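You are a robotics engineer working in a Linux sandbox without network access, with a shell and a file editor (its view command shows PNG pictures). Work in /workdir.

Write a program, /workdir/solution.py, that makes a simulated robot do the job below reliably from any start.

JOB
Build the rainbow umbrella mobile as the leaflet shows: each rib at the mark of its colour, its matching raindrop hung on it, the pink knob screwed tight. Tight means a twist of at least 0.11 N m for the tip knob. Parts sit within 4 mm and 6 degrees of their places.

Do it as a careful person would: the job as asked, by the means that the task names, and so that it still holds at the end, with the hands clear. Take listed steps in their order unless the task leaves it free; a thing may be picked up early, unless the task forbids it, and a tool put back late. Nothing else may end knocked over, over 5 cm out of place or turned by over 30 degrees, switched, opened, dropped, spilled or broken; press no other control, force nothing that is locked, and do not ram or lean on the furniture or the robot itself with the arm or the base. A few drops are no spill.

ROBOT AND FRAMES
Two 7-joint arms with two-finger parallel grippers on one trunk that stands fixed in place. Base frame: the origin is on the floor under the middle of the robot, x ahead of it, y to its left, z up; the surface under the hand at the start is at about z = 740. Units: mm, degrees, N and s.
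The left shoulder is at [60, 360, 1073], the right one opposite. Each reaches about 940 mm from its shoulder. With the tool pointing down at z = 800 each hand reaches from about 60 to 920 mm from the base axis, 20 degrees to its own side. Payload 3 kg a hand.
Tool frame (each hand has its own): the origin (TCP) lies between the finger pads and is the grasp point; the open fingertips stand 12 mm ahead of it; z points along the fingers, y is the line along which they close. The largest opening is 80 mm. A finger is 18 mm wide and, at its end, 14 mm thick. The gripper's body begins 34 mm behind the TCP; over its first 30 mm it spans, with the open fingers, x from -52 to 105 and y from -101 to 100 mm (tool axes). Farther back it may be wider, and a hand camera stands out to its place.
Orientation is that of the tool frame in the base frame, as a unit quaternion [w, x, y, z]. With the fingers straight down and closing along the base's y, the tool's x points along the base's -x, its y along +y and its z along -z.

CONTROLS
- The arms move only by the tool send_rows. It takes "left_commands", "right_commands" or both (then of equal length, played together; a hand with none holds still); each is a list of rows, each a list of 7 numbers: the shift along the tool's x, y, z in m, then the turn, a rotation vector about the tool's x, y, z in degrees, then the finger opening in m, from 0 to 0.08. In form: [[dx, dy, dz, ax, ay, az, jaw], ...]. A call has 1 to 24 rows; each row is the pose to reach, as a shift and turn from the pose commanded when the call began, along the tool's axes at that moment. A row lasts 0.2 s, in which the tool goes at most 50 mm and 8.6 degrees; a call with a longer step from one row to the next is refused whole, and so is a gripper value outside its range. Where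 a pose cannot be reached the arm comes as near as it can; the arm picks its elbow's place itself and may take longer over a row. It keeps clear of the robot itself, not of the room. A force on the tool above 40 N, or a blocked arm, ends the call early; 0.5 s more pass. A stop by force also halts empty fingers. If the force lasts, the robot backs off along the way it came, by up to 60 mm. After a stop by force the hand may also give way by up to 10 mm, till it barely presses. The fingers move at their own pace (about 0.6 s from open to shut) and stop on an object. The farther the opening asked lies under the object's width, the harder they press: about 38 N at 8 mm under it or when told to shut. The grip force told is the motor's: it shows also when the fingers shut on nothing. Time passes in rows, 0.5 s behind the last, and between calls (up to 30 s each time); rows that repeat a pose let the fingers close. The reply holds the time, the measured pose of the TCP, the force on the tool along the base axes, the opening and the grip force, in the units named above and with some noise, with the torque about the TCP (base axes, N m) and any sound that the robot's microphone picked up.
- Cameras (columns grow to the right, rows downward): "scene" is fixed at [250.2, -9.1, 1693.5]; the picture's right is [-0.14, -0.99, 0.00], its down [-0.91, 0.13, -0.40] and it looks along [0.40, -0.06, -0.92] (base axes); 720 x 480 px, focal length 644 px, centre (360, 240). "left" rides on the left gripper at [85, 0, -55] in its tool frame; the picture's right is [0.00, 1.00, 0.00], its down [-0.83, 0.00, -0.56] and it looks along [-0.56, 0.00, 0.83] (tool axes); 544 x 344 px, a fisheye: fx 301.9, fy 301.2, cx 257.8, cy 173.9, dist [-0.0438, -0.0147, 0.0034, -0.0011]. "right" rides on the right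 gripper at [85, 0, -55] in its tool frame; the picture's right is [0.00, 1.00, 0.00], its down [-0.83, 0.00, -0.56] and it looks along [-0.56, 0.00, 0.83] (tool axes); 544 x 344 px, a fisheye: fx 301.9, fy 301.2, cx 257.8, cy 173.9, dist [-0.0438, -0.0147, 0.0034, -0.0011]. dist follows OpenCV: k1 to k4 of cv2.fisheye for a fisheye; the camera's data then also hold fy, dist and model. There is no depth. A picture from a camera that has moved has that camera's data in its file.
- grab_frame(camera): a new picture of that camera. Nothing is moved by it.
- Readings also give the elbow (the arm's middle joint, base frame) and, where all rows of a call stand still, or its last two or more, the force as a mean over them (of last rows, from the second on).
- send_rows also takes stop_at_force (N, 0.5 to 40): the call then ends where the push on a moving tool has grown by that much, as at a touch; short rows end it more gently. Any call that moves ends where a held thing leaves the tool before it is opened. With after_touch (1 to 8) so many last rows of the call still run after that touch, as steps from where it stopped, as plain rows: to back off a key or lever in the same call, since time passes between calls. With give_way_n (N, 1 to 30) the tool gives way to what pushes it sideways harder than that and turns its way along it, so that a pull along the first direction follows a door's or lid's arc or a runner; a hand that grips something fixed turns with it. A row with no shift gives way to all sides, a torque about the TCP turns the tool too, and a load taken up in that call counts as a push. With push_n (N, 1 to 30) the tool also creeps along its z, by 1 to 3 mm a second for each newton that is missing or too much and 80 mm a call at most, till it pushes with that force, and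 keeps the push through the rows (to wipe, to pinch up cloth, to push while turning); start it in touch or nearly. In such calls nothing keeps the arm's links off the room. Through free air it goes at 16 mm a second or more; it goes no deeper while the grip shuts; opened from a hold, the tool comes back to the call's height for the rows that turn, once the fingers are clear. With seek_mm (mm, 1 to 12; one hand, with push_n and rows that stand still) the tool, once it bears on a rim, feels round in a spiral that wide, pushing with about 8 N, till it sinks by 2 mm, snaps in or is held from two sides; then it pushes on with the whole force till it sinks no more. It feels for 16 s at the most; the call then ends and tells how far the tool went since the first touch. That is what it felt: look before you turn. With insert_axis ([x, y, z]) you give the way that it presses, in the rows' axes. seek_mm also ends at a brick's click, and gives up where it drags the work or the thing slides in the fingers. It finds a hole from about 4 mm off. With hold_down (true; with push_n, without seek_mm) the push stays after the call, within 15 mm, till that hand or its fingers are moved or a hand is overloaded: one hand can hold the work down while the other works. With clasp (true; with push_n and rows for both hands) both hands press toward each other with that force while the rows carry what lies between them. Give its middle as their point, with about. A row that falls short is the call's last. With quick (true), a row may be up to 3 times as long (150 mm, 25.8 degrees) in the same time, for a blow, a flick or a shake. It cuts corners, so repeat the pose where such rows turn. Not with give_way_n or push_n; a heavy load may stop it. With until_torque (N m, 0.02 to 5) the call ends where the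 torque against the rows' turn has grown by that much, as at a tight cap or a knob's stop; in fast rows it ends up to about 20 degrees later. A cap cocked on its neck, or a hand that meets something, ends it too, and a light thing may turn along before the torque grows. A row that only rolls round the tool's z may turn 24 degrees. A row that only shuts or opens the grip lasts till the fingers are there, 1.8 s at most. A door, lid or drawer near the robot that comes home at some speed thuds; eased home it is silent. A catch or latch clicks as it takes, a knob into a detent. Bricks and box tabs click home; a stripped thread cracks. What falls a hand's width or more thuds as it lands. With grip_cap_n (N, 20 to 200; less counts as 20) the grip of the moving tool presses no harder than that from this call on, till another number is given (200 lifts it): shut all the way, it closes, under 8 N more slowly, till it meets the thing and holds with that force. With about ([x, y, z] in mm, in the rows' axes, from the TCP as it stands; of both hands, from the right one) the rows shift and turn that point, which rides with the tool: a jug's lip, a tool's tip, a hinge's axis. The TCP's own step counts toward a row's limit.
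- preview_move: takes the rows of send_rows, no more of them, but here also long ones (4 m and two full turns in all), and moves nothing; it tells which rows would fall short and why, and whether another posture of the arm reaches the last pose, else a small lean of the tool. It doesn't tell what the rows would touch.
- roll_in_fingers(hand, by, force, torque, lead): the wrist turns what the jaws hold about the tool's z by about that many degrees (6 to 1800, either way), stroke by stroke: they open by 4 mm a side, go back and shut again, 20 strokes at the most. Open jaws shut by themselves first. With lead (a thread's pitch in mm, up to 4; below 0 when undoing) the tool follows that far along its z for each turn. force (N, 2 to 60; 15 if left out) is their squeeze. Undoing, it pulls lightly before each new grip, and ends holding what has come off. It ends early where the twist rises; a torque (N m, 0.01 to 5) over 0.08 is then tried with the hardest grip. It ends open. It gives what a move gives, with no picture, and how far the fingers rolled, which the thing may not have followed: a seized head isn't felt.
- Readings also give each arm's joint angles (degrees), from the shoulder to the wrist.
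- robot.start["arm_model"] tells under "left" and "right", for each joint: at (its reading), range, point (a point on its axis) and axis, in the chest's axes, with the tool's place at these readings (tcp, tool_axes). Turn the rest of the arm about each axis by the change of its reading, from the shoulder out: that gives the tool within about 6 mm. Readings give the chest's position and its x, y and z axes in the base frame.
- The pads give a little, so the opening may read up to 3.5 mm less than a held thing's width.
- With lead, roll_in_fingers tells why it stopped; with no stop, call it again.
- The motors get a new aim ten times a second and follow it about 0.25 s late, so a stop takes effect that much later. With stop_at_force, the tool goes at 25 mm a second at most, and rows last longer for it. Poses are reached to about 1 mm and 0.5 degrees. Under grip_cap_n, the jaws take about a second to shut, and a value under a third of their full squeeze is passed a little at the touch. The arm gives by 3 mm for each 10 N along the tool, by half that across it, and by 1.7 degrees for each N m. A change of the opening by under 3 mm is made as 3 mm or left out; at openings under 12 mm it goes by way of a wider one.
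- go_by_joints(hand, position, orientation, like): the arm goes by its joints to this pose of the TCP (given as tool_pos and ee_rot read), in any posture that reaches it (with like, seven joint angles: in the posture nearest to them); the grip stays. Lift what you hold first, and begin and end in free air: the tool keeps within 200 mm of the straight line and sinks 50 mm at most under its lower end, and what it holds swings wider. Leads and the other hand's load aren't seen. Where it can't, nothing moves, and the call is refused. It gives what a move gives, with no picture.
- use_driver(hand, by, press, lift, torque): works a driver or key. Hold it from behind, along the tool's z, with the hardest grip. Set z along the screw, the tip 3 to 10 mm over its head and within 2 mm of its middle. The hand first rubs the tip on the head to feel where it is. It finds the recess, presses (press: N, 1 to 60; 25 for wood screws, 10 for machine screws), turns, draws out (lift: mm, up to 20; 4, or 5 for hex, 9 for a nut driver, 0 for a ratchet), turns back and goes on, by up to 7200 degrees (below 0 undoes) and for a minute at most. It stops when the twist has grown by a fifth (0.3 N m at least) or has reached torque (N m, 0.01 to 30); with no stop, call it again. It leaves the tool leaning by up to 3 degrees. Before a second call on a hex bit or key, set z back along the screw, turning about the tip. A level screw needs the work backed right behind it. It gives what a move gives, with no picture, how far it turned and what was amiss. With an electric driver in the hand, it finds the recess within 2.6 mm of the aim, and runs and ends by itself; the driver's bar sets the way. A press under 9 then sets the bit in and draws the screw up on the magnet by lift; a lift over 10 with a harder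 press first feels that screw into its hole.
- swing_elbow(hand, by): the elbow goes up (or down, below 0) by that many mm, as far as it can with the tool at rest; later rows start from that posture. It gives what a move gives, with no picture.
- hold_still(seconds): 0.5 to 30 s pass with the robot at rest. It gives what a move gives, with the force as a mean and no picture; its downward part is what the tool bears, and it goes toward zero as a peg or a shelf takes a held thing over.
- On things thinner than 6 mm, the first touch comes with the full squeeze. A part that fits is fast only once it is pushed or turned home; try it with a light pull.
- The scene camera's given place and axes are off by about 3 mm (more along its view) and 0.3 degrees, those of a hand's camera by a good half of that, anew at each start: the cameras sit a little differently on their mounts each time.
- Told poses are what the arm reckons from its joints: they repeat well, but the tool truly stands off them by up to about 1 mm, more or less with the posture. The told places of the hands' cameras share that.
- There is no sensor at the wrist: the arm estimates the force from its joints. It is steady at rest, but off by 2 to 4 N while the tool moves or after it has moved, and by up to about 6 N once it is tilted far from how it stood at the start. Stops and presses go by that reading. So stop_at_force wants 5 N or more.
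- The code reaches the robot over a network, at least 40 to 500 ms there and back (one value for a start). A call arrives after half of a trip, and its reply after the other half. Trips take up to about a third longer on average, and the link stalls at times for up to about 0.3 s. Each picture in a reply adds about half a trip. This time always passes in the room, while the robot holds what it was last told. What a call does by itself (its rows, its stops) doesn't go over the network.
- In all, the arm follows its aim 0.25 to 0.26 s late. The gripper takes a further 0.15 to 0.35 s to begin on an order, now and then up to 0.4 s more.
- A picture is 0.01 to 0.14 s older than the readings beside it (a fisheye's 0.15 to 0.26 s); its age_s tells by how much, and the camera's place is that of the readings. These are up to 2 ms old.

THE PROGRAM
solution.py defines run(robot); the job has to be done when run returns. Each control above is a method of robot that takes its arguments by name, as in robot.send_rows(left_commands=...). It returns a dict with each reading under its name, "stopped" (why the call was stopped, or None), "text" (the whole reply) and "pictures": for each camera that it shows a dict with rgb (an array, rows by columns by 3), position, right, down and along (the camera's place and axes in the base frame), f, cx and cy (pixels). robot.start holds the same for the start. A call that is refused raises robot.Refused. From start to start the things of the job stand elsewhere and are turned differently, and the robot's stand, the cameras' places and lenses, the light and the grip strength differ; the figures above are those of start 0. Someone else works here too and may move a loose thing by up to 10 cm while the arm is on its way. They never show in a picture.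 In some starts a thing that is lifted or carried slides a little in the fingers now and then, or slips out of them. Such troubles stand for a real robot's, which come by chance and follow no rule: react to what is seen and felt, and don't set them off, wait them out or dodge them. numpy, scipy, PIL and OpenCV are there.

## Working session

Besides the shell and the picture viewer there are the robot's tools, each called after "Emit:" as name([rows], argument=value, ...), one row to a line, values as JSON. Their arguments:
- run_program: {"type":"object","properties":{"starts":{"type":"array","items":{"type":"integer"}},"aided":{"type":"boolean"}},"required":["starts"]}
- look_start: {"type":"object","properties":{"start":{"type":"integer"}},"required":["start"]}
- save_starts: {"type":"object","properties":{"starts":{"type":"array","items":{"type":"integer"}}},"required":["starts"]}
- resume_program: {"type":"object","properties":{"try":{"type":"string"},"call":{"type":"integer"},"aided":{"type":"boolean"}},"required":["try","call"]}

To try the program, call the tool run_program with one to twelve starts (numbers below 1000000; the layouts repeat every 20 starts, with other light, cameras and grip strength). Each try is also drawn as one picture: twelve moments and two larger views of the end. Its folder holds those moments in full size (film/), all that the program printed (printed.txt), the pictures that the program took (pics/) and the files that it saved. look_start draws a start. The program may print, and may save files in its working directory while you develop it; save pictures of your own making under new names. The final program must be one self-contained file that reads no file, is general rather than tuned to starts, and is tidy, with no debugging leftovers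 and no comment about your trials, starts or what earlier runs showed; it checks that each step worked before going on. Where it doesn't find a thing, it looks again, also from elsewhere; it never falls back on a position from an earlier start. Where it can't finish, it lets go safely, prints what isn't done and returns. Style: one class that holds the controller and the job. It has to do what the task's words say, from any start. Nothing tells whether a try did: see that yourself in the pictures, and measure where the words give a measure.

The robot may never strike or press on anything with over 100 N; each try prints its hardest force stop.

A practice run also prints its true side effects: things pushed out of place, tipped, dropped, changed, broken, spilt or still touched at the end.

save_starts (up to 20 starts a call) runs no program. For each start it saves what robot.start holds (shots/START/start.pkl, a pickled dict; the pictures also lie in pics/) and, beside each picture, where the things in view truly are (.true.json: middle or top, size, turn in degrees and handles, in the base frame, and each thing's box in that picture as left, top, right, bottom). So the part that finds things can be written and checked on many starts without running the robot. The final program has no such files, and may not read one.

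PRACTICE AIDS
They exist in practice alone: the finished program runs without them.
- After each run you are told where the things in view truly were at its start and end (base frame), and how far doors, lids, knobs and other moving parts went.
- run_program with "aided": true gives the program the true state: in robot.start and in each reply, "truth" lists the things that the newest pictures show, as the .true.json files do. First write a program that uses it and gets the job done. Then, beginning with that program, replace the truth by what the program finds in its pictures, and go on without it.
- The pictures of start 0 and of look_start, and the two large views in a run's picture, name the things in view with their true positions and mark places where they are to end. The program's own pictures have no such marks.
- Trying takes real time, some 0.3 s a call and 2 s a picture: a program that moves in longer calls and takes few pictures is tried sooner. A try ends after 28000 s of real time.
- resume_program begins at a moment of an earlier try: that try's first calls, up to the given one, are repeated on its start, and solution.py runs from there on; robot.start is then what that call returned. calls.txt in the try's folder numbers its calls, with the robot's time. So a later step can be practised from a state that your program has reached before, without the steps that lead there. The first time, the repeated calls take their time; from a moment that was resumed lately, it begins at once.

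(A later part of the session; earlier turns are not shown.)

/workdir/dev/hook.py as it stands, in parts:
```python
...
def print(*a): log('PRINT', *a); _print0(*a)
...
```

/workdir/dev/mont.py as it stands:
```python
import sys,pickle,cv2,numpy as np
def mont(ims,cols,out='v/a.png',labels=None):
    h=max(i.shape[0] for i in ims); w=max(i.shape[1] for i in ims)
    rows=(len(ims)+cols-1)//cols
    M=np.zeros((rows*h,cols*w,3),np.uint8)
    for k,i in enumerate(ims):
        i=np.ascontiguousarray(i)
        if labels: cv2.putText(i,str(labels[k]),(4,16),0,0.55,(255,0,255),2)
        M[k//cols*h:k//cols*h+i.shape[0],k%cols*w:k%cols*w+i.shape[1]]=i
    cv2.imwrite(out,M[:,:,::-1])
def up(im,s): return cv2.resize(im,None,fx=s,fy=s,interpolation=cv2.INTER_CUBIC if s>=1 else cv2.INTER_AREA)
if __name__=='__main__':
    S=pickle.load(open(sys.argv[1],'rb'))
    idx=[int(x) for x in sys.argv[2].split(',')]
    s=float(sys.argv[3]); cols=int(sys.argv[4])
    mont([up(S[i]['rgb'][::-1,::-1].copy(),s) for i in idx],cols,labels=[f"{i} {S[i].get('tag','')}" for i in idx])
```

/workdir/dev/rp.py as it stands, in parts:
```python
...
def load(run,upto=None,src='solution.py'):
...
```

```bash
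cd /workdir && r=runs/015_start209; awk '/===== put_ring/,/===== tighten/' $r/log.txt | cut -c1-250 | head -62; python3 - <<'E'
import pickle
rec=pickle.load(open('runs/015_start216/rec.pkl','rb'))
print(rec[209][2]['truth'][:2] if isinstance(rec[209][2]['truth'],list) else rec[209][2]['truth'])
for i in (204,209,217,221):
    print(i,rec[i][2]['clock'] if 'clock' in rec[i][2] else '',[t for t in rec[i][2]['truth'] if 'ring' in t['name']])
E
```

```text
===== put_ring ring
#167 send l 3  p [519.9 -42.5 960.2] F [-0.9 -0.4 -2.2] M -0.08 w 49.6 t 390.4 
#168 send l 9  p [795.3  49.6 960.2] F [ 0.5 -1.6 -1.3] M 0.11 w 49.6 t 392.9 
#169 send l 6  p [795.6  47.7 804. ] F [ 1.7 -1.1 -0.7] M -0.1 w 49.6 t 394.8 
#170 picture left
   fit88 ring 8 x1 v1 d [ 1.47 -0.2   0.25  0.   -0.   -0.  ] share 1.00 n 82 at [796.2  48.8 740.3  -0.   -0.    0. ]
#171 send l 12 {'stop_at_force': 8.0} p [795.4  48.6 755.2] F [ 0.6 -0.4  0.2] M -0.05 w 49.6 t 398.5 
#172 send l 2  p [795.4  48.6 755.4] F [ 0.5 -0.4  0.2] M -0.05 w 35.7 t 400.5 
#173 send l 7  p [795.9  48.6 959.5] F [ 0.7 -0.4 -2. ] M -0.06 w 35.7 t 402.6 
#174 send l 13  p [560.8 -41.4 961. ] F [ 0.8 -1.5 -2.4] M -0.15 w 35.7 t 406.0 
#175 picture left
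   fit89 stand None x8 v1 d [-1.14  0.61  0.63 -0.07 -0.1   0.24] share 0.86 n 671 at [ 561.5  -41.4  828.6 -124.    -0.1   -0.1]
   fit90 stand None x1 v1 d [-0.32 -0.29 -0.02  0.   -0.   -0.08] share 0.91 n 32 at [ 561.5  -41.   828.6 -124.    -0.1   -0.1]
   fit91 ring 8 x1 v1 d [0.18 0.02 0.   0.   0.04 0.  ] share 0.95 n 57 at [ 560.8  -41.2  961.   107.2   -0.  -180. ]
#176 send l 3  p [561.1 -40.7 947.7] F [-0.7  0.  -0.4] M 0.01 w 35.7 t 407.8 
#177 picture left
   fit92 stand None x8 v1 d [ 0.33  0.11  0.78 -0.09 -0.1   0.04] share 0.84 n 637 at [ 561.4  -41.3  828.8 -124.    -0.1   -0.1]
   fit93 stand None x1 v1 d [-0.32 -0.26 -0.02  0.   -0.   -0.09] share 0.97 n 29 at [ 561.4  -40.9  828.8 -124.1   -0.1   -0.1]
   fit94 ring 8 x1 v1 d [ 0.34  0.01  0.02  0.02 -0.12  0.  ] share 0.80 n 48 at [ 561.   -40.4  947.7  107.2    0.1 -180. ]
#178 send l 4  p [561.5 -40.4 927.6] F [ 1.8 -1.7 -1.3] M -0.12 w 35.7 t 409.9 
#179 send l 13 {'stop_at_force': 7.0} p [561.4 -39.9 913.4] F [ 0.3  0.3 -0.7] M 0.01 w 35.7 t 413.2 
#180 send l 13 {'stop_at_force': 7.0} p [561.4 -40.1 902. ] F [ 0.2 -1.1  2.2] M -0.14 w 35.7 t 416.6 
#181 send l 2  p [561.3 -40.  902. ] F [ 1.1 -1.  -1.9] M -0.16 w 49.6 t 418.5 
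#182 send l 6  p [561. -40. 950.] F [ 0.9 -1.1 -1.5] M 0.02 w 49.6 t 420.4 
#183 picture left
   fit95 stand None x8 v1 d [ 0.43  0.17  0.56 -0.14 -0.09  0.07] share 0.86 n 627 at [ 561.3  -41.3  828.6 -124.    -0.1   -0.1]
   fit96 stand None x1 v1 d [-0.34 -0.34 -0.02  0.   -0.   -0.07] share 1.00 n 31 at [ 561.2  -40.9  828.5 -124.1   -0.1   -0.1]
   fit97 ring 8 x1 v1 d [ 0.08 -0.14  0.14 -0.   -0.09 -0.  ] share 0.42 n 32 at [561.2 -41.  886.9 -87.6  -0.1  -0. ]
===== start_knob knob
#184 send l 3  p [560.5 -39.6 959.7] F [ 2.4 -1.7 -2.1] M 0.02 w 49.6 t 422.3 
#185 send l 13  p [ 339.   339.1 1130. ] F [ 0.9 -2.4 -2.1] M 0.04 w 49.6 t 425.7 
#186 send r 9  p [ 589.7 -379.3  959. ] F [ 0.9 -1.4  0.4] M 0.07 w 37.7 t 428.2 
#187 send r 6  p [ 589.9 -380.1  807. ] F [ 0.9 -1.9  0.2] M 0.15 w 37.7 t 430.1 
#188 picture right
   fit98 knob 7 x1 v1 d [ 0.41  0.93 -0.04 -0.    0.   -0.  ] share 0.96 n 73 at [ 588.7 -379.7  740.    90.3    0.    -0. ]
#189 send r 13 {'stop_at_force': 8.0} p [ 588.6 -380.   756. ] F [-0.3 -1.   2.1] M 0.17 w 37.7 t 433.8 
#190 send r 2  p [ 588.6 -380.   756.1] F [-0.2 -1.   2.2] M 0.17 w 24.9 t 435.4 
#191 send r 7  p [ 588.9 -378.6  959.7] F [-0.1 -0.7 -0.6] M 0.03 w 24.9 t 437.5 
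#192 send r 10  p [560.  -41.2 958.7] F [ 1.4 -1.5  1. ] M 0.03 w 24.9 t 440.2 
#193 picture right
   fit99 stand None x9 v1 d [ 1.41  0.52  0.24 -0.18  0.07  0.14] share 0.82 n 649 at [ 560.8  -42.3  828.2 -124.     0.1   -0.2]
   fit100 stand None x1 v1 d [ 0.49  0.33 -0.02 -0.    0.   -0.07] share 0.69 n 24 at [ 560.8  -42.9  828.2 -124.     0.1   -0.2]
   fit101 knob 7 x1 v1 d [ 0.34  0.49  0.02 -0.01 -0.52 -0.  ] share 0.72 n 41 at [559.5 -41.5 958.7 -98.2   0.1 179.9]
#194 send r 3  p [561.5 -43.6 948.2] F [ 1.1 -0.5  1.3] M 0.2 w 24.9 t 442.1 
#195 picture right
   fit102 stand None x9 v1 d [-0.39 -0.54  0.38 -0.18  0.05  0.08] share 0.82 n 616 at [ 560.6  -42.3  828.4 -123.9    0.1   -0.2]
   fit103 stand None x1 v1 d [ 0.18  0.61 -0.02 -0.    0.    0.08] share 0.57 n 17 at [ 561.   -42.8  828.4 -123.9    0.1   -0.2]
   fit104 knob 7 x1 v1 d [-0.25  0.7  -0.01 -0.03 -0.14 -0.  ] share 0.71 n 46 at [560.8 -43.3 948.2 -98.2   0.2 179.7]
#196 send r 4  p [560.2 -42.8 928.7] F [ 1.  -1.6  2.3] M 0.19 w 24.9 t 444.1 
#197 send r 11 {'stop_at_force': 7.0} p [560.  -42.4 923.4] F [ 0.6 -2.   3.1] M 0.16 w 24.9 t 446.7 STOP stopped in row 9 (right hand): the force on the tool changed by as much as was asked; the 
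#198 send r 4 {'push_n': 10.0, 'seek_mm': 4.0, 'insert_axis': [0.0045334159529068436, 0.003927761176129607, 0.9999820102541553]} p [558.7 -38.5 922.7] F [-0.3 -9.2  9.8] M 0.07 w 24.6 t 464.0 
     text: the right tool went since the first touch: [-1.5, 3.9, -0.5]
PRINT knob: the knob did not go in
#199 send r 6  p [557.7 -36.7 955.2] F [ 0.7 -0.3 -9.9] M -0.09 w 24.6 t 466.0 
#200 send r 3  p [557.9 -37.1 960.4] F [ 1.2 -0.2 -9.9] M -0.12 w 24.6 t 467.3 
#201 send r 3  p [560.  -42.  959.3] F [ 1.1  0.7 -8.7] M 0.07 w 24.6 t 468.6 
#202 picture right
   fit105 stand None x9 v1 d [-2.48 -1.35  0.01  0.   -0.01  0.43] share 0.10 n 80 at [ 560.8  -39.5  828.  -123.5   -0.     0. ]
   fit106 stand None x9 v1 d [ 7.23  2.43  0.02  0.01 -0.   -0.84] share 0.19 n 147 at [ 557.2  -17.6  828.  -115.8   -0.     0. ]
   fit107 stand None x9 v1 d [-1.99 -2.04  0.04 -0.01  0.   -2.1 ] share 0.21 n 146 at [ 569.2   -3.3  828.  -122.1    0.    -0. ]
   fit108 stand None x9 v1 d [-2.11 -1.99 -0.02 -0.01 -0.    4.6 ] share 0.20 n 137 at [ 554.8    4.7  828.  -105.4   -0.    -0. ]
   fit109 stand None x9 v1 d [-2.76  0.51 -0.01  0.01 -0.01 -0.29] share 0.23 n 182 at [ 561.6  -19.7  828.  -115.3   -0.     0. ]
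[{'name': 'mobile stand', 'centre': [590.0, -131.0, 824.0], 'size': [130.0, 130.0, 167.0], 'yaw': -33.0, 'tilt': 0, 'foot_top_z': [740.0, 907.0]}, {'name': 'umbrella rib', 'centre': [598.0, -69.0, 849.0], 'size': [105.0, 4.0, 72.0], 'yaw': 83.0, 'tilt': 2, 'foot_top_z': [811.0, 887.0]}]
204  [{'name': 'crown ring', 'centre': [710.0, -480.0, 746.0], 'size': [38.0, 36.0, 12.0], 'yaw': 163.0, 'tilt': 0, 'foot_top_z': [740.0, 752.0]}]
209  [{'name': 'crown ring', 'centre': [592.0, -129.0, 948.0], 'size': [38.0, 36.0, 12.0], 'yaw': -170.0, 'tilt': 0, 'foot_top_z': [942.0, 954.0]}]
217  [{'name': 'crown ring', 'centre': [650.0, -476.0, 746.0], 'size': [38.0, 36.0, 12.0], 'yaw': 153.0, 'tilt': 0, 'foot_top_z': [740.0, 752.0]}]
221  [{'name': 'crown ring', 'centre': [636.0, -474.0, 746.0], 'size': [38.0, 36.0, 12.0], 'yaw': 153.0, 'tilt': 0, 'foot_top_z': [740.0, 752.0]}]
```

```bash
cd /workdir && for r in runs/015_start20{0,4,7} runs/015_start212; do echo $r; awk '/===== start_knob/,/===== hang/' $r/log.txt | grep -v "fit.* stand" | sed -n '13,40p' | cut -c1-215; done | grep -v "picture" | head -90
```

```text
runs/015_start200
#193 send r 3  p [552.9 -36.9 950. ] F [-2.3  2.1 -0.9] M -0.03 w 25.1 t 366.3 
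   fit104 knob 7 x1 v1 d [ 0.46  0.42 -0.05 -0.03 -0.43 -0.  ] share 0.71 n 41 at [ 552.5  -37.3  950.   -93.2    0.4 -179.9]
#195 send r 5  p [552.7 -36.7 928.8] F [-0.9  1.1 -0.3] M 0.01 w 25.1 t 368.4 
#196 send r 3  p [553.  -36.3 929.1] F [-1.8  0.2 -0.6] M 0.01 w 25.1 t 369.7 
#197 send r 11 {'stop_at_force': 7.0} p [553.2 -36.2 920.7] F [-2.6  0.5  2. ] M 0.03 w 25.1 t 372.6 
#198 roll r 0 {'hand': 'right', 'by': 360, 'force': 15.0, 'lead': 1.2} p [553.2 -36.6 919.7] F [-2.2  1.1 -1.4] M -0.37 w 38.9 t 401.1 
     text: fingers rolled: 360.0 | strokes: 4
#199 send r 6  p [552.5 -36.2 964.7] F [-1.   0.1 -1.7] M -0.38 w 41.9 t 402.9 
   fit107 knob 7 x1 v1 d [ 0.66  0.29  0.25 -0.11 -0.09  0.  ] share 0.87 n 66 at [ 552.8  -36.9  903.9 -119.    -0.    -0.1]
===== tighten_knob knob
#201 send r 6  p [553.6 -36.1 961.2] F [-0.7  1.1  1.8] M -0.25 w 41.9 t 405.3 
#202 send r 12 {'stop_at_force': 8.0} p [552.7 -37.  915.7] F [-2.3  2.8 -0.3] M -0.12 w 41.9 t 408.4 
#203 roll r 0 {'hand': 'right', 'by': 720, 'force': 15.0, 'torque': 0.22, 'lead': 1.2} p [553.2 -36.7 913.8] F [-1.6  1.6  1.5] M -0.19 w 38.9 t 450.4 
     text: fingers rolled: 720.0 | strokes: 5
#204 send r 6  p [553.1 -36.7 959. ] F [-2.4  2.3 -0.7] M -0.33 w 41.9 t 452.3 
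   fit110 knob 7 x1 v1 d [-0.86 -0.21 -2.17 -0.01 -0.02  0.  ] share 0.95 n 72 at [ 552.2  -35.2  901.6 -119.2   -0.2   -0. ]
#206 send r 13  p [552.  -35.8 959.3] F [-1.9 -0.8 -0.5] M -0.22 w 41.9 t 456.2 
#207 send r 12  p [551.7 -35.8 960.5] F [-3.6  2.  -0.7] M -0.29 w 41.9 t 459.3 
#208 send r 11 {'stop_at_force': 8.0} p [552.4 -35.  915.9] F [-2.8  1.8  0.2] M -0.06 w 41.9 t 462.2 
#209 roll r 0 {'hand': 'right', 'by': 720, 'force': 15.0, 'torque': 0.22, 'lead': 1.2} p [553.6 -37.4 913.4] F [-1.9  1.3 -1.6] M -0.2 w 38.8 t 504.4 
     text: fingers rolled: 720.0 | strokes: 5
#210 send r 6  p [553.8 -37.2 958.4] F [-0.6  0.7 -1.9] M -0.46 w 41.9 t 506.3 
   fit113 knob 7 x1 v1 d [-0.05 -0.26 -1.77  0.01  0.01  0.  ] share 0.97 n 74 at [ 552.2  -35.1  899.8 -119.1   -0.2   -0. ]
#212 send r 13  p [553.  -36.8 959.8] F [-2.7  1.2 -1.3] M -0.37 w 41.9 t 510.0 
runs/015_start204
#223 send r 3  p [499.5 -87.2 948.3] F [-0.2  1.6  0.2] M 0.07 w 24.7 t 398.1 
   fit126 knob 7 x1 v1 d [-0.14 -0.43 -0.05  0.03  0.76 -0.  ] share 0.66 n 37 at [ 500.   -87.2  948.4 -102.3   -0.5 -179.8]
#225 send r 5  p [498.8 -84.2 928.4] F [-1.   0.8  0.1] M 0.04 w 24.7 t 400.0 
#226 send r 3  p [498.3 -85.  928.6] F [-0.6  1.4 -0.8] M 0.0 w 24.7 t 401.2 
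#227 send r 3  p [499.8 -84.6 928.5] F [-0.8  1.4 -0.4] M -0.06 w 24.7 t 402.4 
#228 send r 11 {'stop_at_force': 7.0} p [498.7 -84.9 922.8] F [-0.6  0.3  0.3] M 0.03 w 24.7 t 404.7 STOP stopped in row 9 (right hand): the force on the tool changed by as much as was asked; the 
#229 send r 4 {'push_n': 10.0, 'seek_mm': 4.0, 'insert_axis': [-0.003724037240372404, -0.008132081320813209, 0.9999599995999959]} p [492.2 -92.  920.2] F [3.6 5.  6.6] M 0.02 w 24.7 t 421.9 
     text: the right tool went since the first touch: [-6.7, -7.1, -2.7]
#230 roll r 0 {'hand': 'right', 'by': 360, 'force': 15.0, 'lead': 1.2} p [487.8 -96.1 919.4] F [-1.   0.7 -0.9] M -0.01 w 38.9 t 450.8 
     text: fingers rolled: 360.0 | strokes: 4
#231 send r 6  p [488.6 -96.4 964.5] F [ 1.3  1.  -0.9] M -0.12 w 41.9 t 452.6 
   fit129 knob 7 x1 v1 d [ 0.7  -0.51  0.89  0.11 -0.06  0.  ] share 0.83 n 63 at [488.2 -96.8 904.  -82.   -0.    0. ]
===== tighten_knob knob
#233 send r 7  p [488.2 -96.  961. ] F [-0.1 -0.4  1.1] M -0.03 w 41.9 t 454.9 
#234 send r 12 {'stop_at_force': 8.0} p [488.8 -96.6 916. ] F [-1.9  0.7 -1. ] M -0.14 w 41.9 t 457.9 
#235 roll r 0 {'hand': 'right', 'by': 720, 'force': 15.0, 'torque': 0.22, 'lead': 1.2} p [487.5 -95.1 914.2] F [-0.9  1.2 -1.6] M -0.08 w 39.1 t 500.7 
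     text: fingers rolled: 720.0 | strokes: 5
#236 send r 6  p [486.8 -94.5 958.6] F [ 0.   2.2 -0.3] M -0.12 w 41.9 t 502.5 
   fit132 knob 7 x1 v1 d [-0.37  0.45 -3.05 -0.03 -0.02  0.  ] share 0.68 n 52 at [488.3 -95.  901.1 -81.9  -0.1   0. ]
#238 send r 13  p [487.9 -94.9 960.3] F [-2.3  2.4 -1.5] M -0.06 w 41.9 t 506.0 
#239 send r 12  p [488.5 -94.6 960.8] F [-1.7  2.   0.4] M -0.02 w 41.9 t 509.0 
#240 send r 11 {'stop_at_force': 8.0} p [488.5 -95.1 916.5] F [0.1 2.2 0.5] M 0.08 w 41.9 t 511.8 
#241 roll r 0 {'hand': 'right', 'by': 720, 'force': 15.0, 'torque': 0.22, 'lead': 1.2} p [488.  -95.3 914.3] F [-2.1  2.2  0.2] M 0.07 w 38.9 t 554.5 
     text: fingers rolled: 720.0 | strokes: 5
#242 send r 6  p [487.8 -95.7 959.7] F [-0.7  2.8 -1. ] M -0.13 w 41.8 t 556.3 
runs/015_start207
#208 send r 3  p [587.7 -84.6 948.2] F [ 0.3 -0.3 -0.4] M 0.12 w 25.2 t 370.6 
   fit111 knob 7 x1 v1 d [ 0.39 -0.49  0.01  0.04 -2.17 -0.  ] share 0.73 n 43 at [588.1 -85.  948.2 -96.6   1.8 180. ]
#210 send r 4  p [586.6 -84.4 928.5] F [ 1.8  1.  -0.4] M 0.06 w 25.2 t 372.3 
#211 send r 11 {'stop_at_force': 7.0} p [586.6 -83.8 920.4] F [ 0.  -1.3 -1.9] M 0.08 w 25.2 t 375.0 STOP stopped in row 11 (right hand): the force on the tool changed by as much as was asked; the
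#212 roll r 0 {'hand': 'right', 'by': 360, 'force': 15.0, 'lead': 1.2} p [586.8 -84.1 919.8] F [ 2.6  0.1 -0.3] M -0.11 w 39.3 t 403.9 
     text: fingers rolled: 360.0 | strokes: 4
#213 send r 6  p [586.8 -83.8 964.3] F [ 2.   0.5 -1.4] M -0.07 w 42.3 t 405.7 
   fit114 knob 7 x1 v1 d [ 0.28 -0.3   0.53 -0.13  0.04  0.  ] share 0.93 n 71 at [587.1 -85.2 903.7 -70.9   0.1  -0.2]
===== tighten_knob knob
#215 send r 6  p [586.7 -85.3 961.4] F [-0.4  0.   1.4] M -0.06 w 42.3 t 407.8 
#216 send r 12 {'stop_at_force': 8.0} p [587.5 -84.9 915.6] F [ 2.5 -0.6 -0.7] M 0.12 w 42.3 t 410.8 
#217 roll r 0 {'hand': 'right', 'by': 720, 'force': 15.0, 'torque': 0.22, 'lead': 1.2} p [586.7 -84.2 914.2] F [-0.5 -1.4  0.1] M -0.01 w 40.5 t 452.5 
     text: fingers rolled: 720.0 | strokes: 5
#218 send r 6  p [587.1 -83.9 959. ] F [ 1.2  1.3 -0.6] M -0.06 w 40.5 t 454.2 
   fit117 knob 7 x1 v1 d [-0.29  0.22 -2.22  0.01 -0.01  0.  ] share 0.75 n 57 at [586.6 -82.7 901.5 -71.   -0.1  -0.3]
#220 send r 13  p [586.7 -83.4 960.1] F [ 1.3  0.2 -2.2] M 0.01 w 40.5 t 457.8 
#221 send r 12  p [586.5 -82.5 961.4] F [ 0.3 -0.4 -1.7] M 0.01 w 40.5 t 460.8 
#222 send r 12 {'stop_at_force': 8.0} p [586.1 -82.6 915.7] F [2.2 0.6 0.3] M 0.2 w 40.5 t 463.8 
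#223 roll r 0 {'hand': 'right', 'by': 720, 'force': 15.0, 'torque': 0.22, 'lead': 1.2} p [586.8 -84.5 914.9] F [ 0.8 -0.2 -0.9] M -0.11 w 40.5 t 505.7 
     text: fingers rolled: 720.0 | strokes: 5
#224 send r 6  p [586.2 -83.9 959.9] F [ 0.5 -0.3 -1.3] M -0.06 w 40.5 t 507.5 
   fit120 knob 7 x1 v1 d [-0.23 -0.   -1.68  0.02 -0.01  0.  ] share 0.71 n 54 at [586.9 -82.6 899.9 -71.3  -0.1  -0.2]
#226 send r 13  p [586.4 -83.2 960. ] F [2.1 0.7 0.6] M -0.11 w 40.5 t 511.0 
#227 send r 12  p [586.7 -83.1 960.7] F [-0.4 -0.1 -0.3] M -0.01 w 40.5 t 514.0 
runs/015_start212
#202 send r 3  p [589.7 -88.2 947.8] F [ 0.9 -0.1  1.1] M 0.04 w 25.5 t 429.9 
   fit113 knob 7 x1 v1 d [-0.1  -0.27  0.04  0.02 -0.28 -0.  ] share 0.65 n 39 at [590.  -88.1 947.8 -96.5   0.1 179.7]
#204 send r 4  p [589.1 -88.5 928. ] F [ 1.5 -0.4  0.5] M -0.09 w 25.5 t 432.4 
#205 send r 11 {'stop_at_force': 7.0} p [589.2 -88.6 920.2] F [-0.2 -1.1  4.7] M 0.19 w 25.5 t 435.6 
#206 roll r 0 {'hand': 'right', 'by': 360, 'force': 15.0, 'lead': 1.2} p [590.2 -87.5 919.2] F [-0.1 -1.3 -0.4] M 0.22 w 39.5 t 463.6 
     text: fingers rolled: 360.0 | strokes: 4
#207 send r 6  p [590.3 -87.7 964. ] F [ 0.3 -0.6 -0.1] M -0.14 w 42.6 t 465.7 
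   fit116 knob 7 x1 v1 d [ 0.53  0.37  1.35 -0.09 -0.07  0.  ] share 0.88 n 67 at [ 590.3  -90.2  904.6 -123.4    0.1   -0.1]
===== tighten_knob knob
#209 send r 6  p [590.1 -89.4 960.8] F [ 0.9 -0.9  0.5] M 0.19 w 42.6 t 468.5 
#210 send r 11 {'stop_at_force': 8.0} p [590.4 -89.2 916.6] F [ 0.4 -1.  -0.5] M -0.03 w 42.6 t 471.5 
#211 roll r 0 {'hand': 'right', 'by': 720, 'force': 15.0, 'torque': 0.22, 'lead': 1.2} p [589.9 -87.7 914.1] F [ 1.1 -0.2  0.8] M 0.12 w 39.1 t 512.9 
     text: fingers rolled: 720.0 | strokes: 5
```

```bash
cd /workdir && cat > dev/tr.py <<'E'
import pickle,sys
rec=pickle.load(open(f'runs/{sys.argv[1]}/rec.pkl','rb'))
keys=sys.argv[3].split(',')
for i in map(int,sys.argv[2].split(',')):
    for t in rec[i][2].get('truth',[]):
        if any(k in t['name'] for k in keys): print(i,t['name'],t['centre'],t['yaw'],t['tilt'],t['foot_top_z'],{k:v for k,v in t.items() if k not in('name','centre','yaw','tilt','foot_top_z','size')} or '')
E
python3 dev/tr.py 015_start209 193,195,202 knob,stand,ring; python3 dev/tr.py 015_start204 224,232 knob,stand,ring;  python3 dev/tr.py 015_start200 194,200 knob,stand,ring; python3 dev/rp.py pics 015_start209 195,202 2 1.4; cp v/a.png v/b.png;  python3 dev/rp.py pics 015_start201 72,75,77,79 2 1.4; tail -12 runs/015_start201/log.txt | cut -c1-250
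```

```text
193 mobile stand [562.0, -41.0, 824.0] 120.0 0 [740.0, 907.0] 
193 crown ring [562.0, -42.0, 893.0] -143.0 0 [887.0, 899.0] 
195 mobile stand [562.0, -41.0, 824.0] 120.0 0 [740.0, 907.0] 
195 crown ring [562.0, -42.0, 893.0] -143.0 0 [887.0, 899.0] 
202 mobile stand [559.0, -44.0, 863.0] 129.0 2 [776.0, 950.0] 
202 crown ring [560.0, -41.0, 932.0] -134.0 2 [925.0, 939.0] 
224 mobile stand [498.0, -86.0, 824.0] 168.0 0 [740.0, 907.0] 
224 crown ring [499.0, -86.0, 893.0] -45.0 0 [887.0, 899.0] 
232 mobile stand [488.0, -95.0, 824.0] 162.0 0 [740.0, 907.0] 
232 crown ring [488.0, -95.0, 893.0] -51.0 0 [887.0, 899.0] 
194 mobile stand [553.0, -36.0, 824.0] 125.0 0 [740.0, 907.0] 
194 crown ring [553.0, -36.0, 893.0] 51.0 0 [887.0, 899.0] 
200 mobile stand [553.0, -36.0, 824.0] 125.0 0 [740.0, 907.0] 
200 crown ring [553.0, -36.0, 893.0] 51.0 0 [887.0, 899.0] 
#114 send l 4  p [ 549.4   83.4 1044.2] F [ 0.5 -1.7  0.6] M -0.09 w 3.9 t 219.1 
#115 send l 6  p [ 499.9  -49.  1014.6] F [-0.5  2.   0.9] M -0.08 w 3.9 t 221.0 
#116 picture left
   fit103 stand None x2 v1 d [ 0.2  -0.22  0.05  0.01  0.01 -0.09] share 0.93 n 230 at [548.  -35.9 828.  134.9   0.    0. ]
   fit104 stand None x1 v1 d [-0.15  0.21 -0.01 -0.    0.    0.17] share 0.97 n 95 at [548.  -36.1 828.  135.1   0.    0. ]
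   far end None
#117 send l 6  p [ 548.3   84.1 1020.8] F [-0.2  0.6 -1. ] M -0.1 w 3.9 t 223.2 
#118 send r 18  p [ 534.   -81.7 1096.1] F [-1.3  0.1 -1.4] M -0.16 w 38.0 t 227.5 
#119 picture right
#120 send r 18  p [ 443.4 -201.7 1111.1] F [-1.5 -0.1 -1. ] M -0.12 w 38.0 t 230.3 STOP stopped in row 10 (right hand): the arm was blocked; the commanded pose is now the measure
     text: the right forearm leant on something, up to 23 N
PRINT orange rib: the right hand did not get where it should
```

View /workdir/v/a.png

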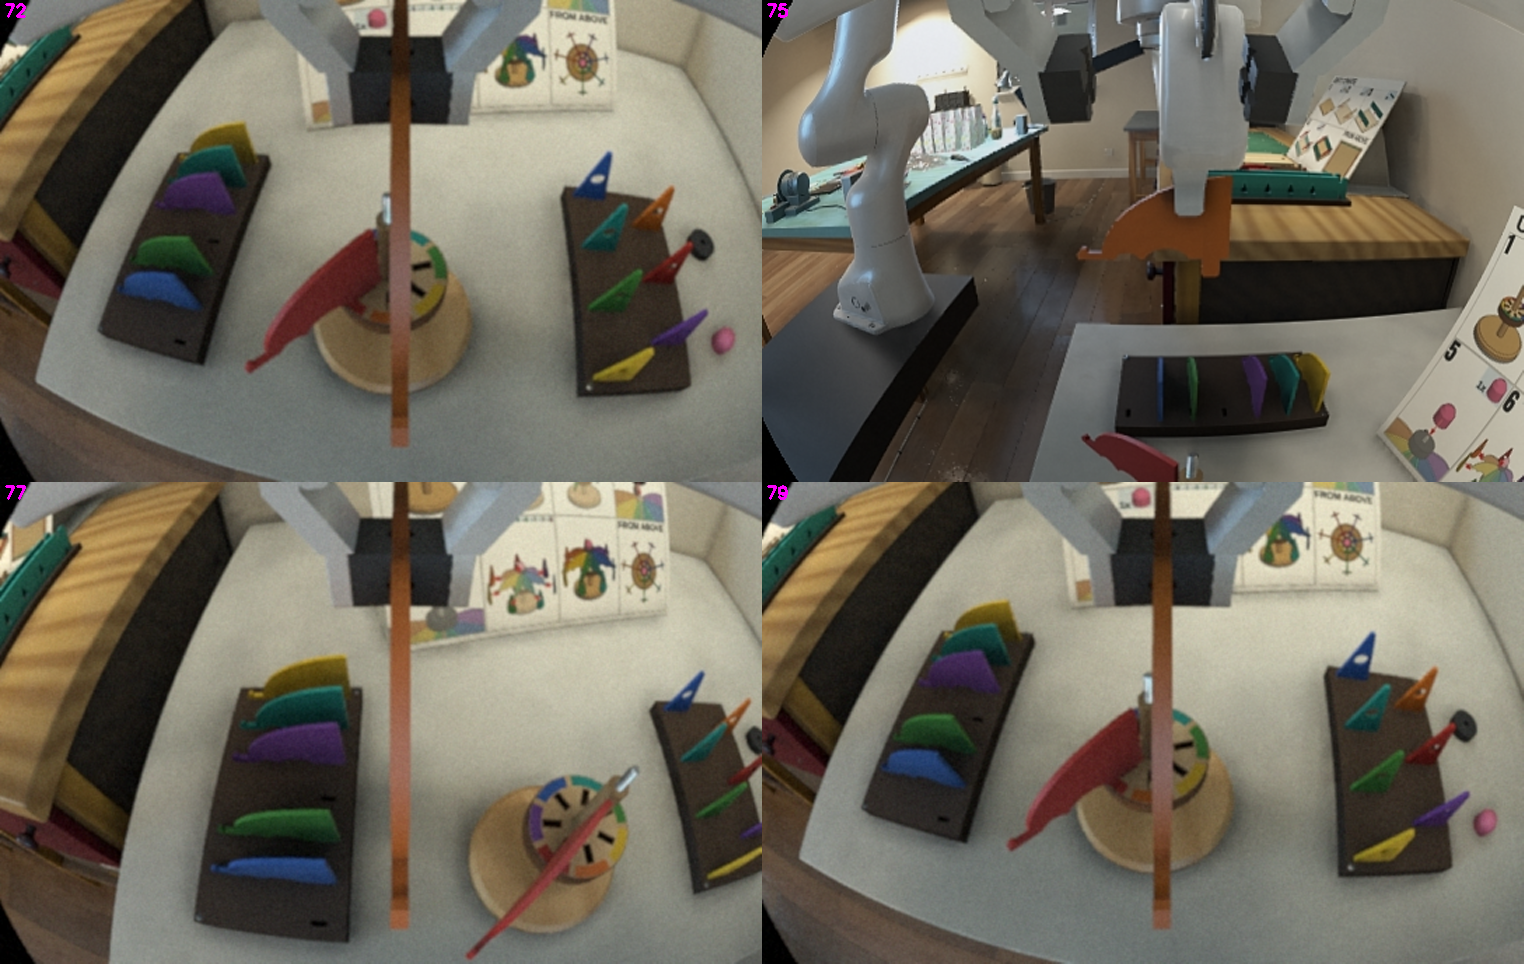

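```bash
cd /workdir && cat > dev/slides.py <<'E'
import pickle,sys,glob,numpy as np
from scipy.spatial.transform import Rotation as R
np.set_printoptions(suppress=True,precision=1,linewidth=200)
for run in sorted(glob.glob('runs/01[1-5]_*')):
    try: rec=pickle.load(open(run+'/rec.pkl','rb')); st=pickle.load(open(run+'/states.pkl','rb'))
    except Exception as e: print(run,'-'); continue
    rd={}; n=0; out=[]
    for i,(name,kw,rep) in enumerate(rec):
        rd.update(rep)
        if rep.get('stopped') and 'left the tool' in str(rep['stopped']): out.append(f"#{i} SLIPOUT {[v[0] for v in st[i-1]['held'].values()]} z={rep['left_tool_pos'][2]},{rep['right_tool_pos'][2]}")
        if name!='grab_frame' or 'truth' not in rep or i-1 not in st: continue
        for hand,(nm,grip) in st[i-1]['held'].items():
            kind=nm.split()[-1]
            if kind=='stand': continue
            P=st[i-1]['things'][nm]['pose']
            c={'rib':(40.5,0,22),'raindrop':(0,0,-3.4),'ring':(0,0,6),'knob':(0,0,12)}[kind]
            c=P[:3,:3]@c+P[:3,3]
            cand=[t for t in rep['truth'] if {'rib':'rib','raindrop':'drop','ring':'ring','knob':'knob'}[kind] in t['name'] and 'rack' not in t['name']]
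            if not cand: continue
            t=min(cand,key=lambda t:np.linalg.norm(np.array(t['centre'])-c))
            d=P[:3,:3].T@(np.array(t['centre'])-c)
            tilt=np.degrees(np.arccos(abs(P[2,2])))
            if np.linalg.norm(d)<30:
                n+=1
                if np.linalg.norm(d)>2.5 or abs(t['tilt']-tilt)>2: out.append(f"#{i} {nm} {d} tilt {t['tilt']} vs {tilt:.0f}")
    print(run,len(rec),n,*out,sep='\n    ' if out else ' ')
E
python3 dev/slides.py 2>&1 | cut -c1-150 | head -90
```

```text
runs/011_start7 62 0
runs/012_start100
    279
    36
    #93 green rib [ 1.4 -0.3  2.3] tilt 0 vs 0
    #109 teal rib [ 0.9 -0.5  2.3] tilt 0 vs 0
    #196 red raindrop [-0.9 -1.   2.3] tilt 18 vs 18
    #198 red raindrop [ 0.8 -1.6  2.6] tilt 18 vs 18
    #204 red raindrop [ 0.4 -1.6  2. ] tilt 18 vs 18
    #215 orange raindrop [-1.1  0.4  2.4] tilt 15 vs 15
    #230 yellow raindrop [-1.  -0.2  2.5] tilt 18 vs 18
    #232 yellow raindrop [-1.1 -0.2  2.7] tilt 18 vs 18
    #236 yellow raindrop [-0.9 -0.5  2.8] tilt 18 vs 18
    #238 yellow raindrop [-1.2 -0.4  2.4] tilt 18 vs 18
    #249 blue raindrop [-0.3  0.5  2.6] tilt 18 vs 18
    #252 blue raindrop [-0.8  0.9  2.4] tilt 22 vs 23
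    #265 purple raindrop [ 1.1 -0.5  2.9] tilt 18 vs 18
runs/012_start109
    275
    34
    #57 orange rib [0.9 0.9 2.6] tilt 0 vs 0
    #140 purple rib [-0.7 -0.1  2.5] tilt 0 vs 0
    #142 purple rib [0.8 0.5 2.7] tilt 0 vs 0
    #208 red raindrop [ 0.4 -0.4  2.7] tilt 18 vs 18
    #214 red raindrop [ 0.9 -1.1  7.3] tilt 18 vs 18
    #231 orange raindrop [0.8 1.6 2.6] tilt 15 vs 15
    #240 blue raindrop [1.5 1.4 1.8] tilt 18 vs 18
    #242 blue raindrop [0.9 1.2 4.2] tilt 18 vs 19
    #246 blue raindrop [0.8 0.8 4.3] tilt 18 vs 18
    #249 blue raindrop [1.  1.1 4.6] tilt 0 vs 0
    #251 blue raindrop [-0.7  1.3  2.1] tilt 0 vs 1
runs/012_start111
    364
    61
    #140 purple rib [3.7 0.5 0. ] tilt 0 vs 0
    #143 purple rib [3.1 0.3 0.2] tilt 0 vs 0
    #149 purple rib [-6.4  0.  -4.1] tilt 15 vs 1
    #153 purple rib [-7.  -0.1 -3.5] tilt 14 vs 0
    #156 purple rib [-7.  -0.2 -4. ] tilt 15 vs 0
    #162 purple rib [-6.1  0.4 -3.2] tilt 13 vs 1
    #165 purple rib [-6.2  0.3 -2.4] tilt 27 vs 14
    #167 purple rib [-1.4 -0.   2.6] tilt 27 vs 26
    #169 purple rib [-1.   0.5  2.6] tilt 1 vs 0
    #171 purple rib [-5.6  0.5 -1.8] tilt 11 vs 0
    #174 purple rib [-5.2 -0.1 -1.1] tilt 37 vs 26
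    #184 ring [ 2.4 -0.1  1. ] tilt 1 vs 1
    #245 red raindrop [-1.3  0.5  2.1] tilt 18 vs 17
    #255 red raindrop [-0.8  0.2  2.4] tilt 0 vs 0
    #258 red raindrop [-1.4  0.   2.3] tilt 18 vs 17
    #262 red raindrop [-0.3 -0.7 -2.8] tilt 1 vs 1
    #298 green raindrop [-1.   0.2  2.6] tilt 17 vs 17
    #310 teal raindrop [-0.6 -0.2  3. ] tilt 18 vs 18
    #320 teal raindrop [-0.5 -0.1  4. ] tilt 16 vs 16
    #341 blue raindrop [ 0.4 -0.5  3.6] tilt 18 vs 18
    #343 blue raindrop [ 0.8 -0.4  5.3] tilt 18 vs 18
runs/012_start116
    309
    48
    #187 red raindrop [-1.6 -0.2  2.3] tilt 18 vs 18
    #191 red raindrop [-1.3 -0.1  3.3] tilt 18 vs 18
    #193 red raindrop [-1.4  0.9  2.8] tilt 18 vs 18
    #196 red raindrop [-1.6 -0.1  2.3] tilt 17 vs 17
    #210 orange raindrop [-1.5  1.1  1.9] tilt 15 vs 15
    #258 teal raindrop [0.2 0.2 2.6] tilt 18 vs 19
    #260 teal raindrop [-0.8 -0.3  2.4] tilt 18 vs 18
    #263 teal raindrop [-1.8  0.7  3.1] tilt 18 vs 18
    #281 blue raindrop [-0.6  0.8  2.8] tilt 18 vs 19
    #283 blue raindrop [-0.6  0.3  2.8] tilt 18 vs 18
    #299 purple raindrop [1.  0.1 2.9] tilt 15 vs 15
    #301 purple raindrop [0.9 0.3 2.7] tilt 15 vs 15
    #304 purple raindrop [ 0.3 -0.3  3.2] tilt 15 vs 15
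    #306 purple raindrop [ 0.9 -0.3  2.6] tilt 15 vs 15
runs/013_start109
    148
    15
    #58 red raindrop [ 2.3 -0.5  1. ] tilt 18 vs 18
    #133 green raindrop [1.8 0.3 1.8] tilt 17 vs 17
runs/014_start109 53 0
runs/015_start200
    377
    40
    #352 purple raindrop [1.7 0.7 2.4] tilt 3 vs 3
    #354 purple raindrop [ 0.5 -0.7  2.6] tilt 15 vs 15
    #359 purple raindrop [0.4 0.1 2.7] tilt 16 vs 16
    #364 purple raindrop [0.6 0.  3.4] tilt 1 vs 1
    #366 purple raindrop [0.7 0.3 3.1] tilt 15 vs 15
    #370 purple raindrop [-0.   0.2  3.1] tilt 16 vs 16
runs/015_start201
    121
    22
```

```bash
cd /workdir && sed -i "s/(40.5,0,22)/(40.8,0,23)/; s/(0,0,-3.4)/(0,0,-2)/; s/>2.5 or/>3 or/; s/01\[1-5\]_/015_/; s/sep='\\\\n    ' if out else ' '/sep=' | '/" dev/slides.py && python3 dev/slides.py 2>&1 | cut -c1-900; awk '/===== hang_raindrop purple/,/===== xx/' runs/015_start200/log.txt | grep -v "fit.* stand" | cut -c1-170 | sed -n '8,34p'
```

```text
runs/015_start200 | 377 | 40
runs/015_start201 | 121 | 22
runs/015_start204 | 407 | 42 | #376 blue raindrop [-0.4 -0.4 -4.2] tilt 17 vs 17 | #379 blue raindrop [-2.2 -0.5 -3.4] tilt 15 vs 16
runs/015_start207 | 403 | 37
runs/015_start209 | 204 | 16
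runs/015_start211 | 164 | 17 | #115 green rib [  0.4   0.1 -18.3] tilt 2 vs 0 | #117 green rib [ -0.6  -0.4 -18.9] tilt 2 vs 0 | #126 green rib [  2.3  -0.1 -13.1] tilt 2 vs 0 | #129 green rib [  2.7   0.8 -13.5] tilt 2 vs 0 | #160 SLIPOUT ['teal rib'] z=1015.0,1129.4
runs/015_start212 | 250 | 16 | #235 SLIPOUT ['red raindrop'] z=1131.1,846.1
runs/015_start216 | 224 | 17
#347 send r 13 {'stop_at_force': 8.0} p [ 535.8 -285.4  820.1] F [-4.   1.5 -2.8] M -0.25 w 17.9 t 766.4 
#348 send r 2  p [ 535.8 -285.3  820.2] F [-4.2  1.5 -2.6] M -0.25 w 3.9 t 767.7 
#349 send r 4  p [ 535.3 -285.2  845.6] F [-2.2  0.1 -2.6] M -0.49 w 3.9 t 769.2 
#350 send r 6  p [ 535.5 -284.8 1014.8] F [-1.9  0.6 -1.6] M -0.49 w 3.9 t 771.1 
#351 send r 11  p [ 478.    71.9 1014.6] F [-3.2  1.8 -2.3] M -0.33 w 3.9 t 774.1 
#352 picture right
   far end [1.07 0.   0.61]
   fit173 rib 6 x1 v1 d [-0.62 -0.39  0.15 -0.04 -1.01  0.38] share 0.83 n 117 at [541.  -23.  828.8 124.7   0.5  -0. ]
#353 send r 9  p [478.2  71.2 866. ] F [-2.2  1.1 -1.3] M -0.08 w 3.9 t 777.0 
#354 picture right
   fit174 rib 6 x1 v2 d [-0.52 -1.   -1.11 -0.24 -0.43  0.33] share 0.84 n 233 at [541.5 -22.6 827.5 124.6   1.1  -0.2]
   far end [ 0.08 -0.    0.04]
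#355 send r 3  p [479.3  68.2 864.1] F [-2.2  2.5 -1.6] M -0.12 w 3.9 t 778.6 
#356 send r 3  p [480.4  68.  863.1] F [-3.   1.5 -2.7] M -0.09 w 3.9 t 779.9 
#357 send r 3  p [480.2  67.7 864.4] F [-3.1  1.8 -2.6] M -0.2 w 3.9 t 781.2 
#358 send r 14 {'stop_at_force': 6.0} p [490.4  52.2 863.6] F [-3.6  2.3 -1.5] M -0.23 w 3.9 t 784.7 
#359 picture right
   fit175 rib 6 x1 v1 d [-2.85  0.04 -0.06 -0.02 -0.02 -0.06] share 0.97 n 100 at [543.1 -25.  827.5 124.6   1.   -0.2]
#360 send r 14  p [474.8  75.7 863.2] F [-1.7  1.7 -1.7] M -0.23 w 3.9 t 788.5 
PRINT purple raindrop: the purple raindrop did not go over its hook
#361 send r 15  p [ 474.5   75.7 1015.1] F [-4.2  2.7 -0.9] M -0.39 w 3.9 t 792.1 
#362 send r 4  p [ 470.8   80.9 1039. ] F [-3.2  2.3 -1.7] M -0.2 w 3.9 t 793.6 
#363 send r 4  p [ 479.8   69.3 1015.4] F [-1.7  1.2 -2.8] M -0.22 w 3.9 t 795.1 
#364 picture right
   far end [ 0.36 -0.    0.2 ]
   fit178 rib 6 x1 v1 d [-0.85 -0.35  0.18 -0.07 -1.3   0.64] share 0.82 n 114 at [542.  -24.8 828.8 124.9   0.1  -0. ]
#365 send r 9  p [477.5  69.2 866.6] F [-2.   3.8 -1.1] M -0.17 w 3.9 t 798.1 
```

```bash
cd /workdir && python3 - <<'E'
import pickle,numpy as np
np.set_printoptions(suppress=True,precision=0,linewidth=200)
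rec=pickle.load(open('runs/015_start201/rec.pkl','rb'))
for i,(n,kw,r) in enumerate(rec):
    if ('right_commands' in kw or kw.get('hand')=='right' or i==0) and (i>55 or i<1 or n!='send_rows'):
        print(i,n,np.array(r['right_tool_pos']),np.array(r['right_elbow']),np.array(r['right_joint angles']))
print({k:[j['range'] for j in v['joints']] if 'joints' in v else v for k,v in rec[0][2]['arm_model'].items()})
import glob
for run in sorted(glob.glob('runs/015_*')):
    rec=pickle.load(open(run+'/rec.pkl','rb'))
    print(run,[ (h,round(min(r[h+'_elbow'][1] for n,k,r in rec if h+'_elbow' in r)),round(max(r[h+'_elbow'][1] for n,k,r in rec if h+'_elbow' in r))) for h in('left','right')],sum(n=='swing_elbow' for n,k,r in rec), rec[-1][2].get('clock'))
E
```

```text
0 start [ 604. -272. 1008.] [ 166. -344. 1381.] [  5.   5.   4. 123.  -0.  53.   9.]
74 send_rows [ 534.  -81. 1096.] [ 109. -354. 1396.] [ 47.  -7. -23. 128.  38.  50. -89.]
76 send_rows [ 340. -340. 1130.] [-140. -371. 1331.] [  3. -52.   0. 154.   0.  79.   4.]
81 send_rows [ 534.  -81. 1095.] [ 110. -354. 1396.] [ 47.  -7. -23. 128.  37.  51. -89.]
83 send_rows [ 338. -340. 1129.] [-141. -378. 1330.] [  5. -53.  -1. 154.  -0.  79.   5.]
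88 send_rows [ 534.  -82. 1094.] [ 110. -357. 1396.] [ 50.  -7. -26. 128.  37.  50. -89.]
90 send_rows [ 340. -340. 1131.] [-137. -384. 1332.] [  6. -52.  -2. 153.  -1.  79.   6.]
96 send_rows [ 535.  -83. 1096.] [ 111. -357. 1396.] [ 52.  -7. -28. 128.  37.  50. -89.]
98 send_rows [ 339. -339. 1129.] [-141. -387. 1329.] [  7. -53.  -2. 154.  -2.  78.   6.]
103 send_rows [ 533.  -82. 1094.] [ 111. -358. 1396.] [ 53.  -7. -29. 128.  37.  50. -88.]
105 send_rows [ 341. -341. 1130.] [-137. -393. 1331.] [  8. -52.  -3. 154.  -2.  79.   6.]
110 send_rows [ 534.  -82. 1096.] [ 112. -360. 1395.] [ 55.  -7. -31. 128.  37.  50. -88.]
112 send_rows [ 341. -341. 1131.] [-137. -396. 1331.] [  9. -52.  -4. 154.  -3.  79.   7.]
118 send_rows [ 534.  -82. 1096.] [ 113. -363. 1395.] [ 58.  -8. -34. 128.  36.  50. -88.]
120 send_rows [ 443. -202. 1111.] [ -28. -437. 1378.] [ 33. -35. -12. 151.   1.  46. -27.]
{'left': {'at': [7.17, 4.08, 5.3, 118.01, -0.43, 57.94, 12.69], 'range': [[-164.0, 164.0], [-99.0, 99.0], [-164.0, 164.0], [6.0, 174.0], [-164.0, 164.0], [-33.0, 179.0], [-209.0, 119.0]], 'point': [[60.0, 360.0, 0.0], [60.0, 360.0, 0.0], [82.3, 357.2, 315.2], [162.7, 339.4, 309.4], [523.0, 258.9, 175.4], [523.0, 258.9, 175.4], [608.8, 239.6, 68.3]], 'axis': [[0.0, 0.0, -1.0], [0.1248, 0.9922, 0.0], [-0.0706, 0.0089, -0.9975], [0.2157, 0.9764, -0.0066], [-0.8267, 0.1862, 0.531], [0.2196, 0.9756, -0.0002], [0.0003, 0.0002, 1.0]], 'slides': [False, False, False, False, False, False, False], 'tcp': [608.8, 239.6, -31.7], 'tool_axes': [[-1.0, -0.0002, 0.0003], [-0.0002, 1.0, -0.0002], [-0.0003, -0.0002, -1.0]]}, 'right': {'at': [5.39, 4.59, 3.89, 122.68, -0.34, 52.68, 9.39], 'range': [[-164.0, 164.0], [-99.0, 99.0], [-164.0, 164.0], [6.0, 174.0], [-164.0, 164.0], [-33.0, 179.0], [-209.0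, 119.0]], 'point': [[60.0, -360.0, 0.0], [60.0, -360.0, 0.0], [85.2, -357.6, 315.0], [166.3, -344.4, 308.4], [517.1, -286.2, 141.6], [517.1, -286.2, 141.6], [604.0, -271.7, 34.7]], 'axis': [[0.0, 0.0, 1.0], [-0.0939, 0.9956, 0.0], [0.0796, 0.0075, 0.9968], [-0.1609, 0.987, 0.0054], [0.7851, 0.1313, -0.6053], [-0.1645, 0.9864, 0.0007], [0.001, 0.0008, -1.0]], 'slides': [False, False, False, False, False, False, False], 'tcp': [604.1, -271.6, -65.3], 'tool_axes': [[-1.0, -0.0014, -0.001], [-0.0014, 1.0, 0.0008], [0.001, 0.0008, -1.0]]}}
runs/015_start200 [('left', 206, 471), ('right', -424, -198)] 5 814.5
runs/015_start201 [('left', 242, 372), ('right', -437, -216)] 0 230.3
runs/015_start204 [('left', 185, 519), ('right', -394, -228)] 3 851.5
runs/015_start207 [('left', 156, 539), ('right', -419, -217)] 5 924.0
runs/015_start209 [('left', 192, 392), ('right', -378, -274)] 0 None
runs/015_start211 [('left', 219, 365), ('right', -376, -202)] 0 None
runs/015_start212 [('left', 166, 473), ('right', -422, -234)] 3 669.9
runs/015_start216 [('left', 147, 406), ('right', -405, -221)] 1 421.7
```

```bash
cd /workdir && python3 - <<'E'
import pickle,numpy as np,glob
np.set_printoptions(suppress=True,precision=0,linewidth=220)
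for run in ['runs/015_start200','runs/015_start207']:
    rec=pickle.load(open(run+'/rec.pkl','rb'))
    for h in('left','right'):
        J=np.array([r[h+'_joint angles'] for n,k,r in rec if h+'_commands' in k and r[h+'_tool_pos'][2]>940])
        print(run,h,J[::3,2])
    for i,(n,k,r) in enumerate(rec):
        if 'right_commands' in k and r['right_elbow'][1]<-410: print(i,np.array(r['right_tool_pos']),np.array(r['right_elbow']),np.array(r['right_joint angles']))
E
cat dev/x5.py
```

```text
runs/015_start200 left [ 12.  -4.  -0.  24.   6.  12.  -5.  -7.  -1.   1.  -1. -16.]
runs/015_start200 right [ 8. 28.  4.  4. 25. 24. 24. 27. 21. 19.  9.  3. 26. 30. 43. 23. 25. 36. 11. 22. -8.]
376 [ 339. -341. 1130.] [-135. -424. 1327.] [ 15. -53.  -8. 154.  -7.  79.  11.]
runs/015_start207 left [ 11.   2.  26.  -6.  17.   8.  -5.  -4.  -5. -10.   3. -26.]
runs/015_start207 right [ 8. 20. 11. 12. 20. 14. 20. 20. 21. 24. 18. 16. 16. 13.  9. 17. 18. 22. 20. 21. 14.  9. -3. 14.]
18 [ 641. -429.  772.] [ 305. -411. 1283.] [-14.  35.   7. 118.  -8.  27. -91.]
19 [ 641. -430.  756.] [ 313. -412. 1273.] [-14.  38.   6. 117.  -8.  26. -91.]
20 [ 641. -430.  756.] [ 313. -412. 1273.] [-14.  38.   6. 117.  -8.  26. -91.]
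29 [ 761. -428.  770.] [ 353. -418. 1205.] [-14.  52.  10.  87. -11.  42. -90.]
30 [ 761. -430.  755.] [ 357. -419. 1195.] [-14.  54.  10.  86. -12.  42. -90.]
31 [ 761. -430.  754.] [ 358. -418. 1194.] [-14.  54.  10.  85. -12.  42. -89.]

def experiment(robot):
    b = restore(robot, '012_start109', 190); h = 'right'
    b.things['ring']['pose'] = upright(b.pose('stand'), HUB_TOP + 57); b.mounted += ['ring', 'knob']
    def go(a, **kw):
        y0 = bearing(b.tool(h)[:3, 0]); n = max(2, int(abs(a) / 3))
        b.send(h, [b.tool(h) @ turn(z=a * (k + 1) / n) for k in range(n)], **kw)
        m = b.readings[h + '_moment'][2]; f = b.readings[h + '_ft_force'][2]; st = b.readings['stopped']
        b.look(h)
        log('YAW', a, kw, 'turned %.1f' % wrap(y0 - bearing(b.tool(h)[:3, 0])), 'M', m, 'Fz', f, 'z', b.tool(h)[2, 3], bool(st), [(t['centre'], t['yaw']) for t in b.readings.get('truth', []) if 'stand' in t['name']])
    for t in (0.05, 0.1, 0.15, 0.2):
        go(-30, until_torque=t); go(30, until_torque=t)
    go(-40)
    b.set_fingers(h, 0.0)
    for t in (0.1, 0.15, 0.2, 0.25, 0.3, 0.4):
        go(21, until_torque=t)
    b.set_fingers(h, 42.0); go(-70); go(-70); b.set_fingers(h, 0.0)
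    for t in (0.2, 0.3, 0.4, 0.5, 0.7, 1.0):
        go(24, until_torque=t, push_n=15.0)
    b.set_fingers(h, 42.0)
    b.rise(h, 60.0); b.look(h)
```

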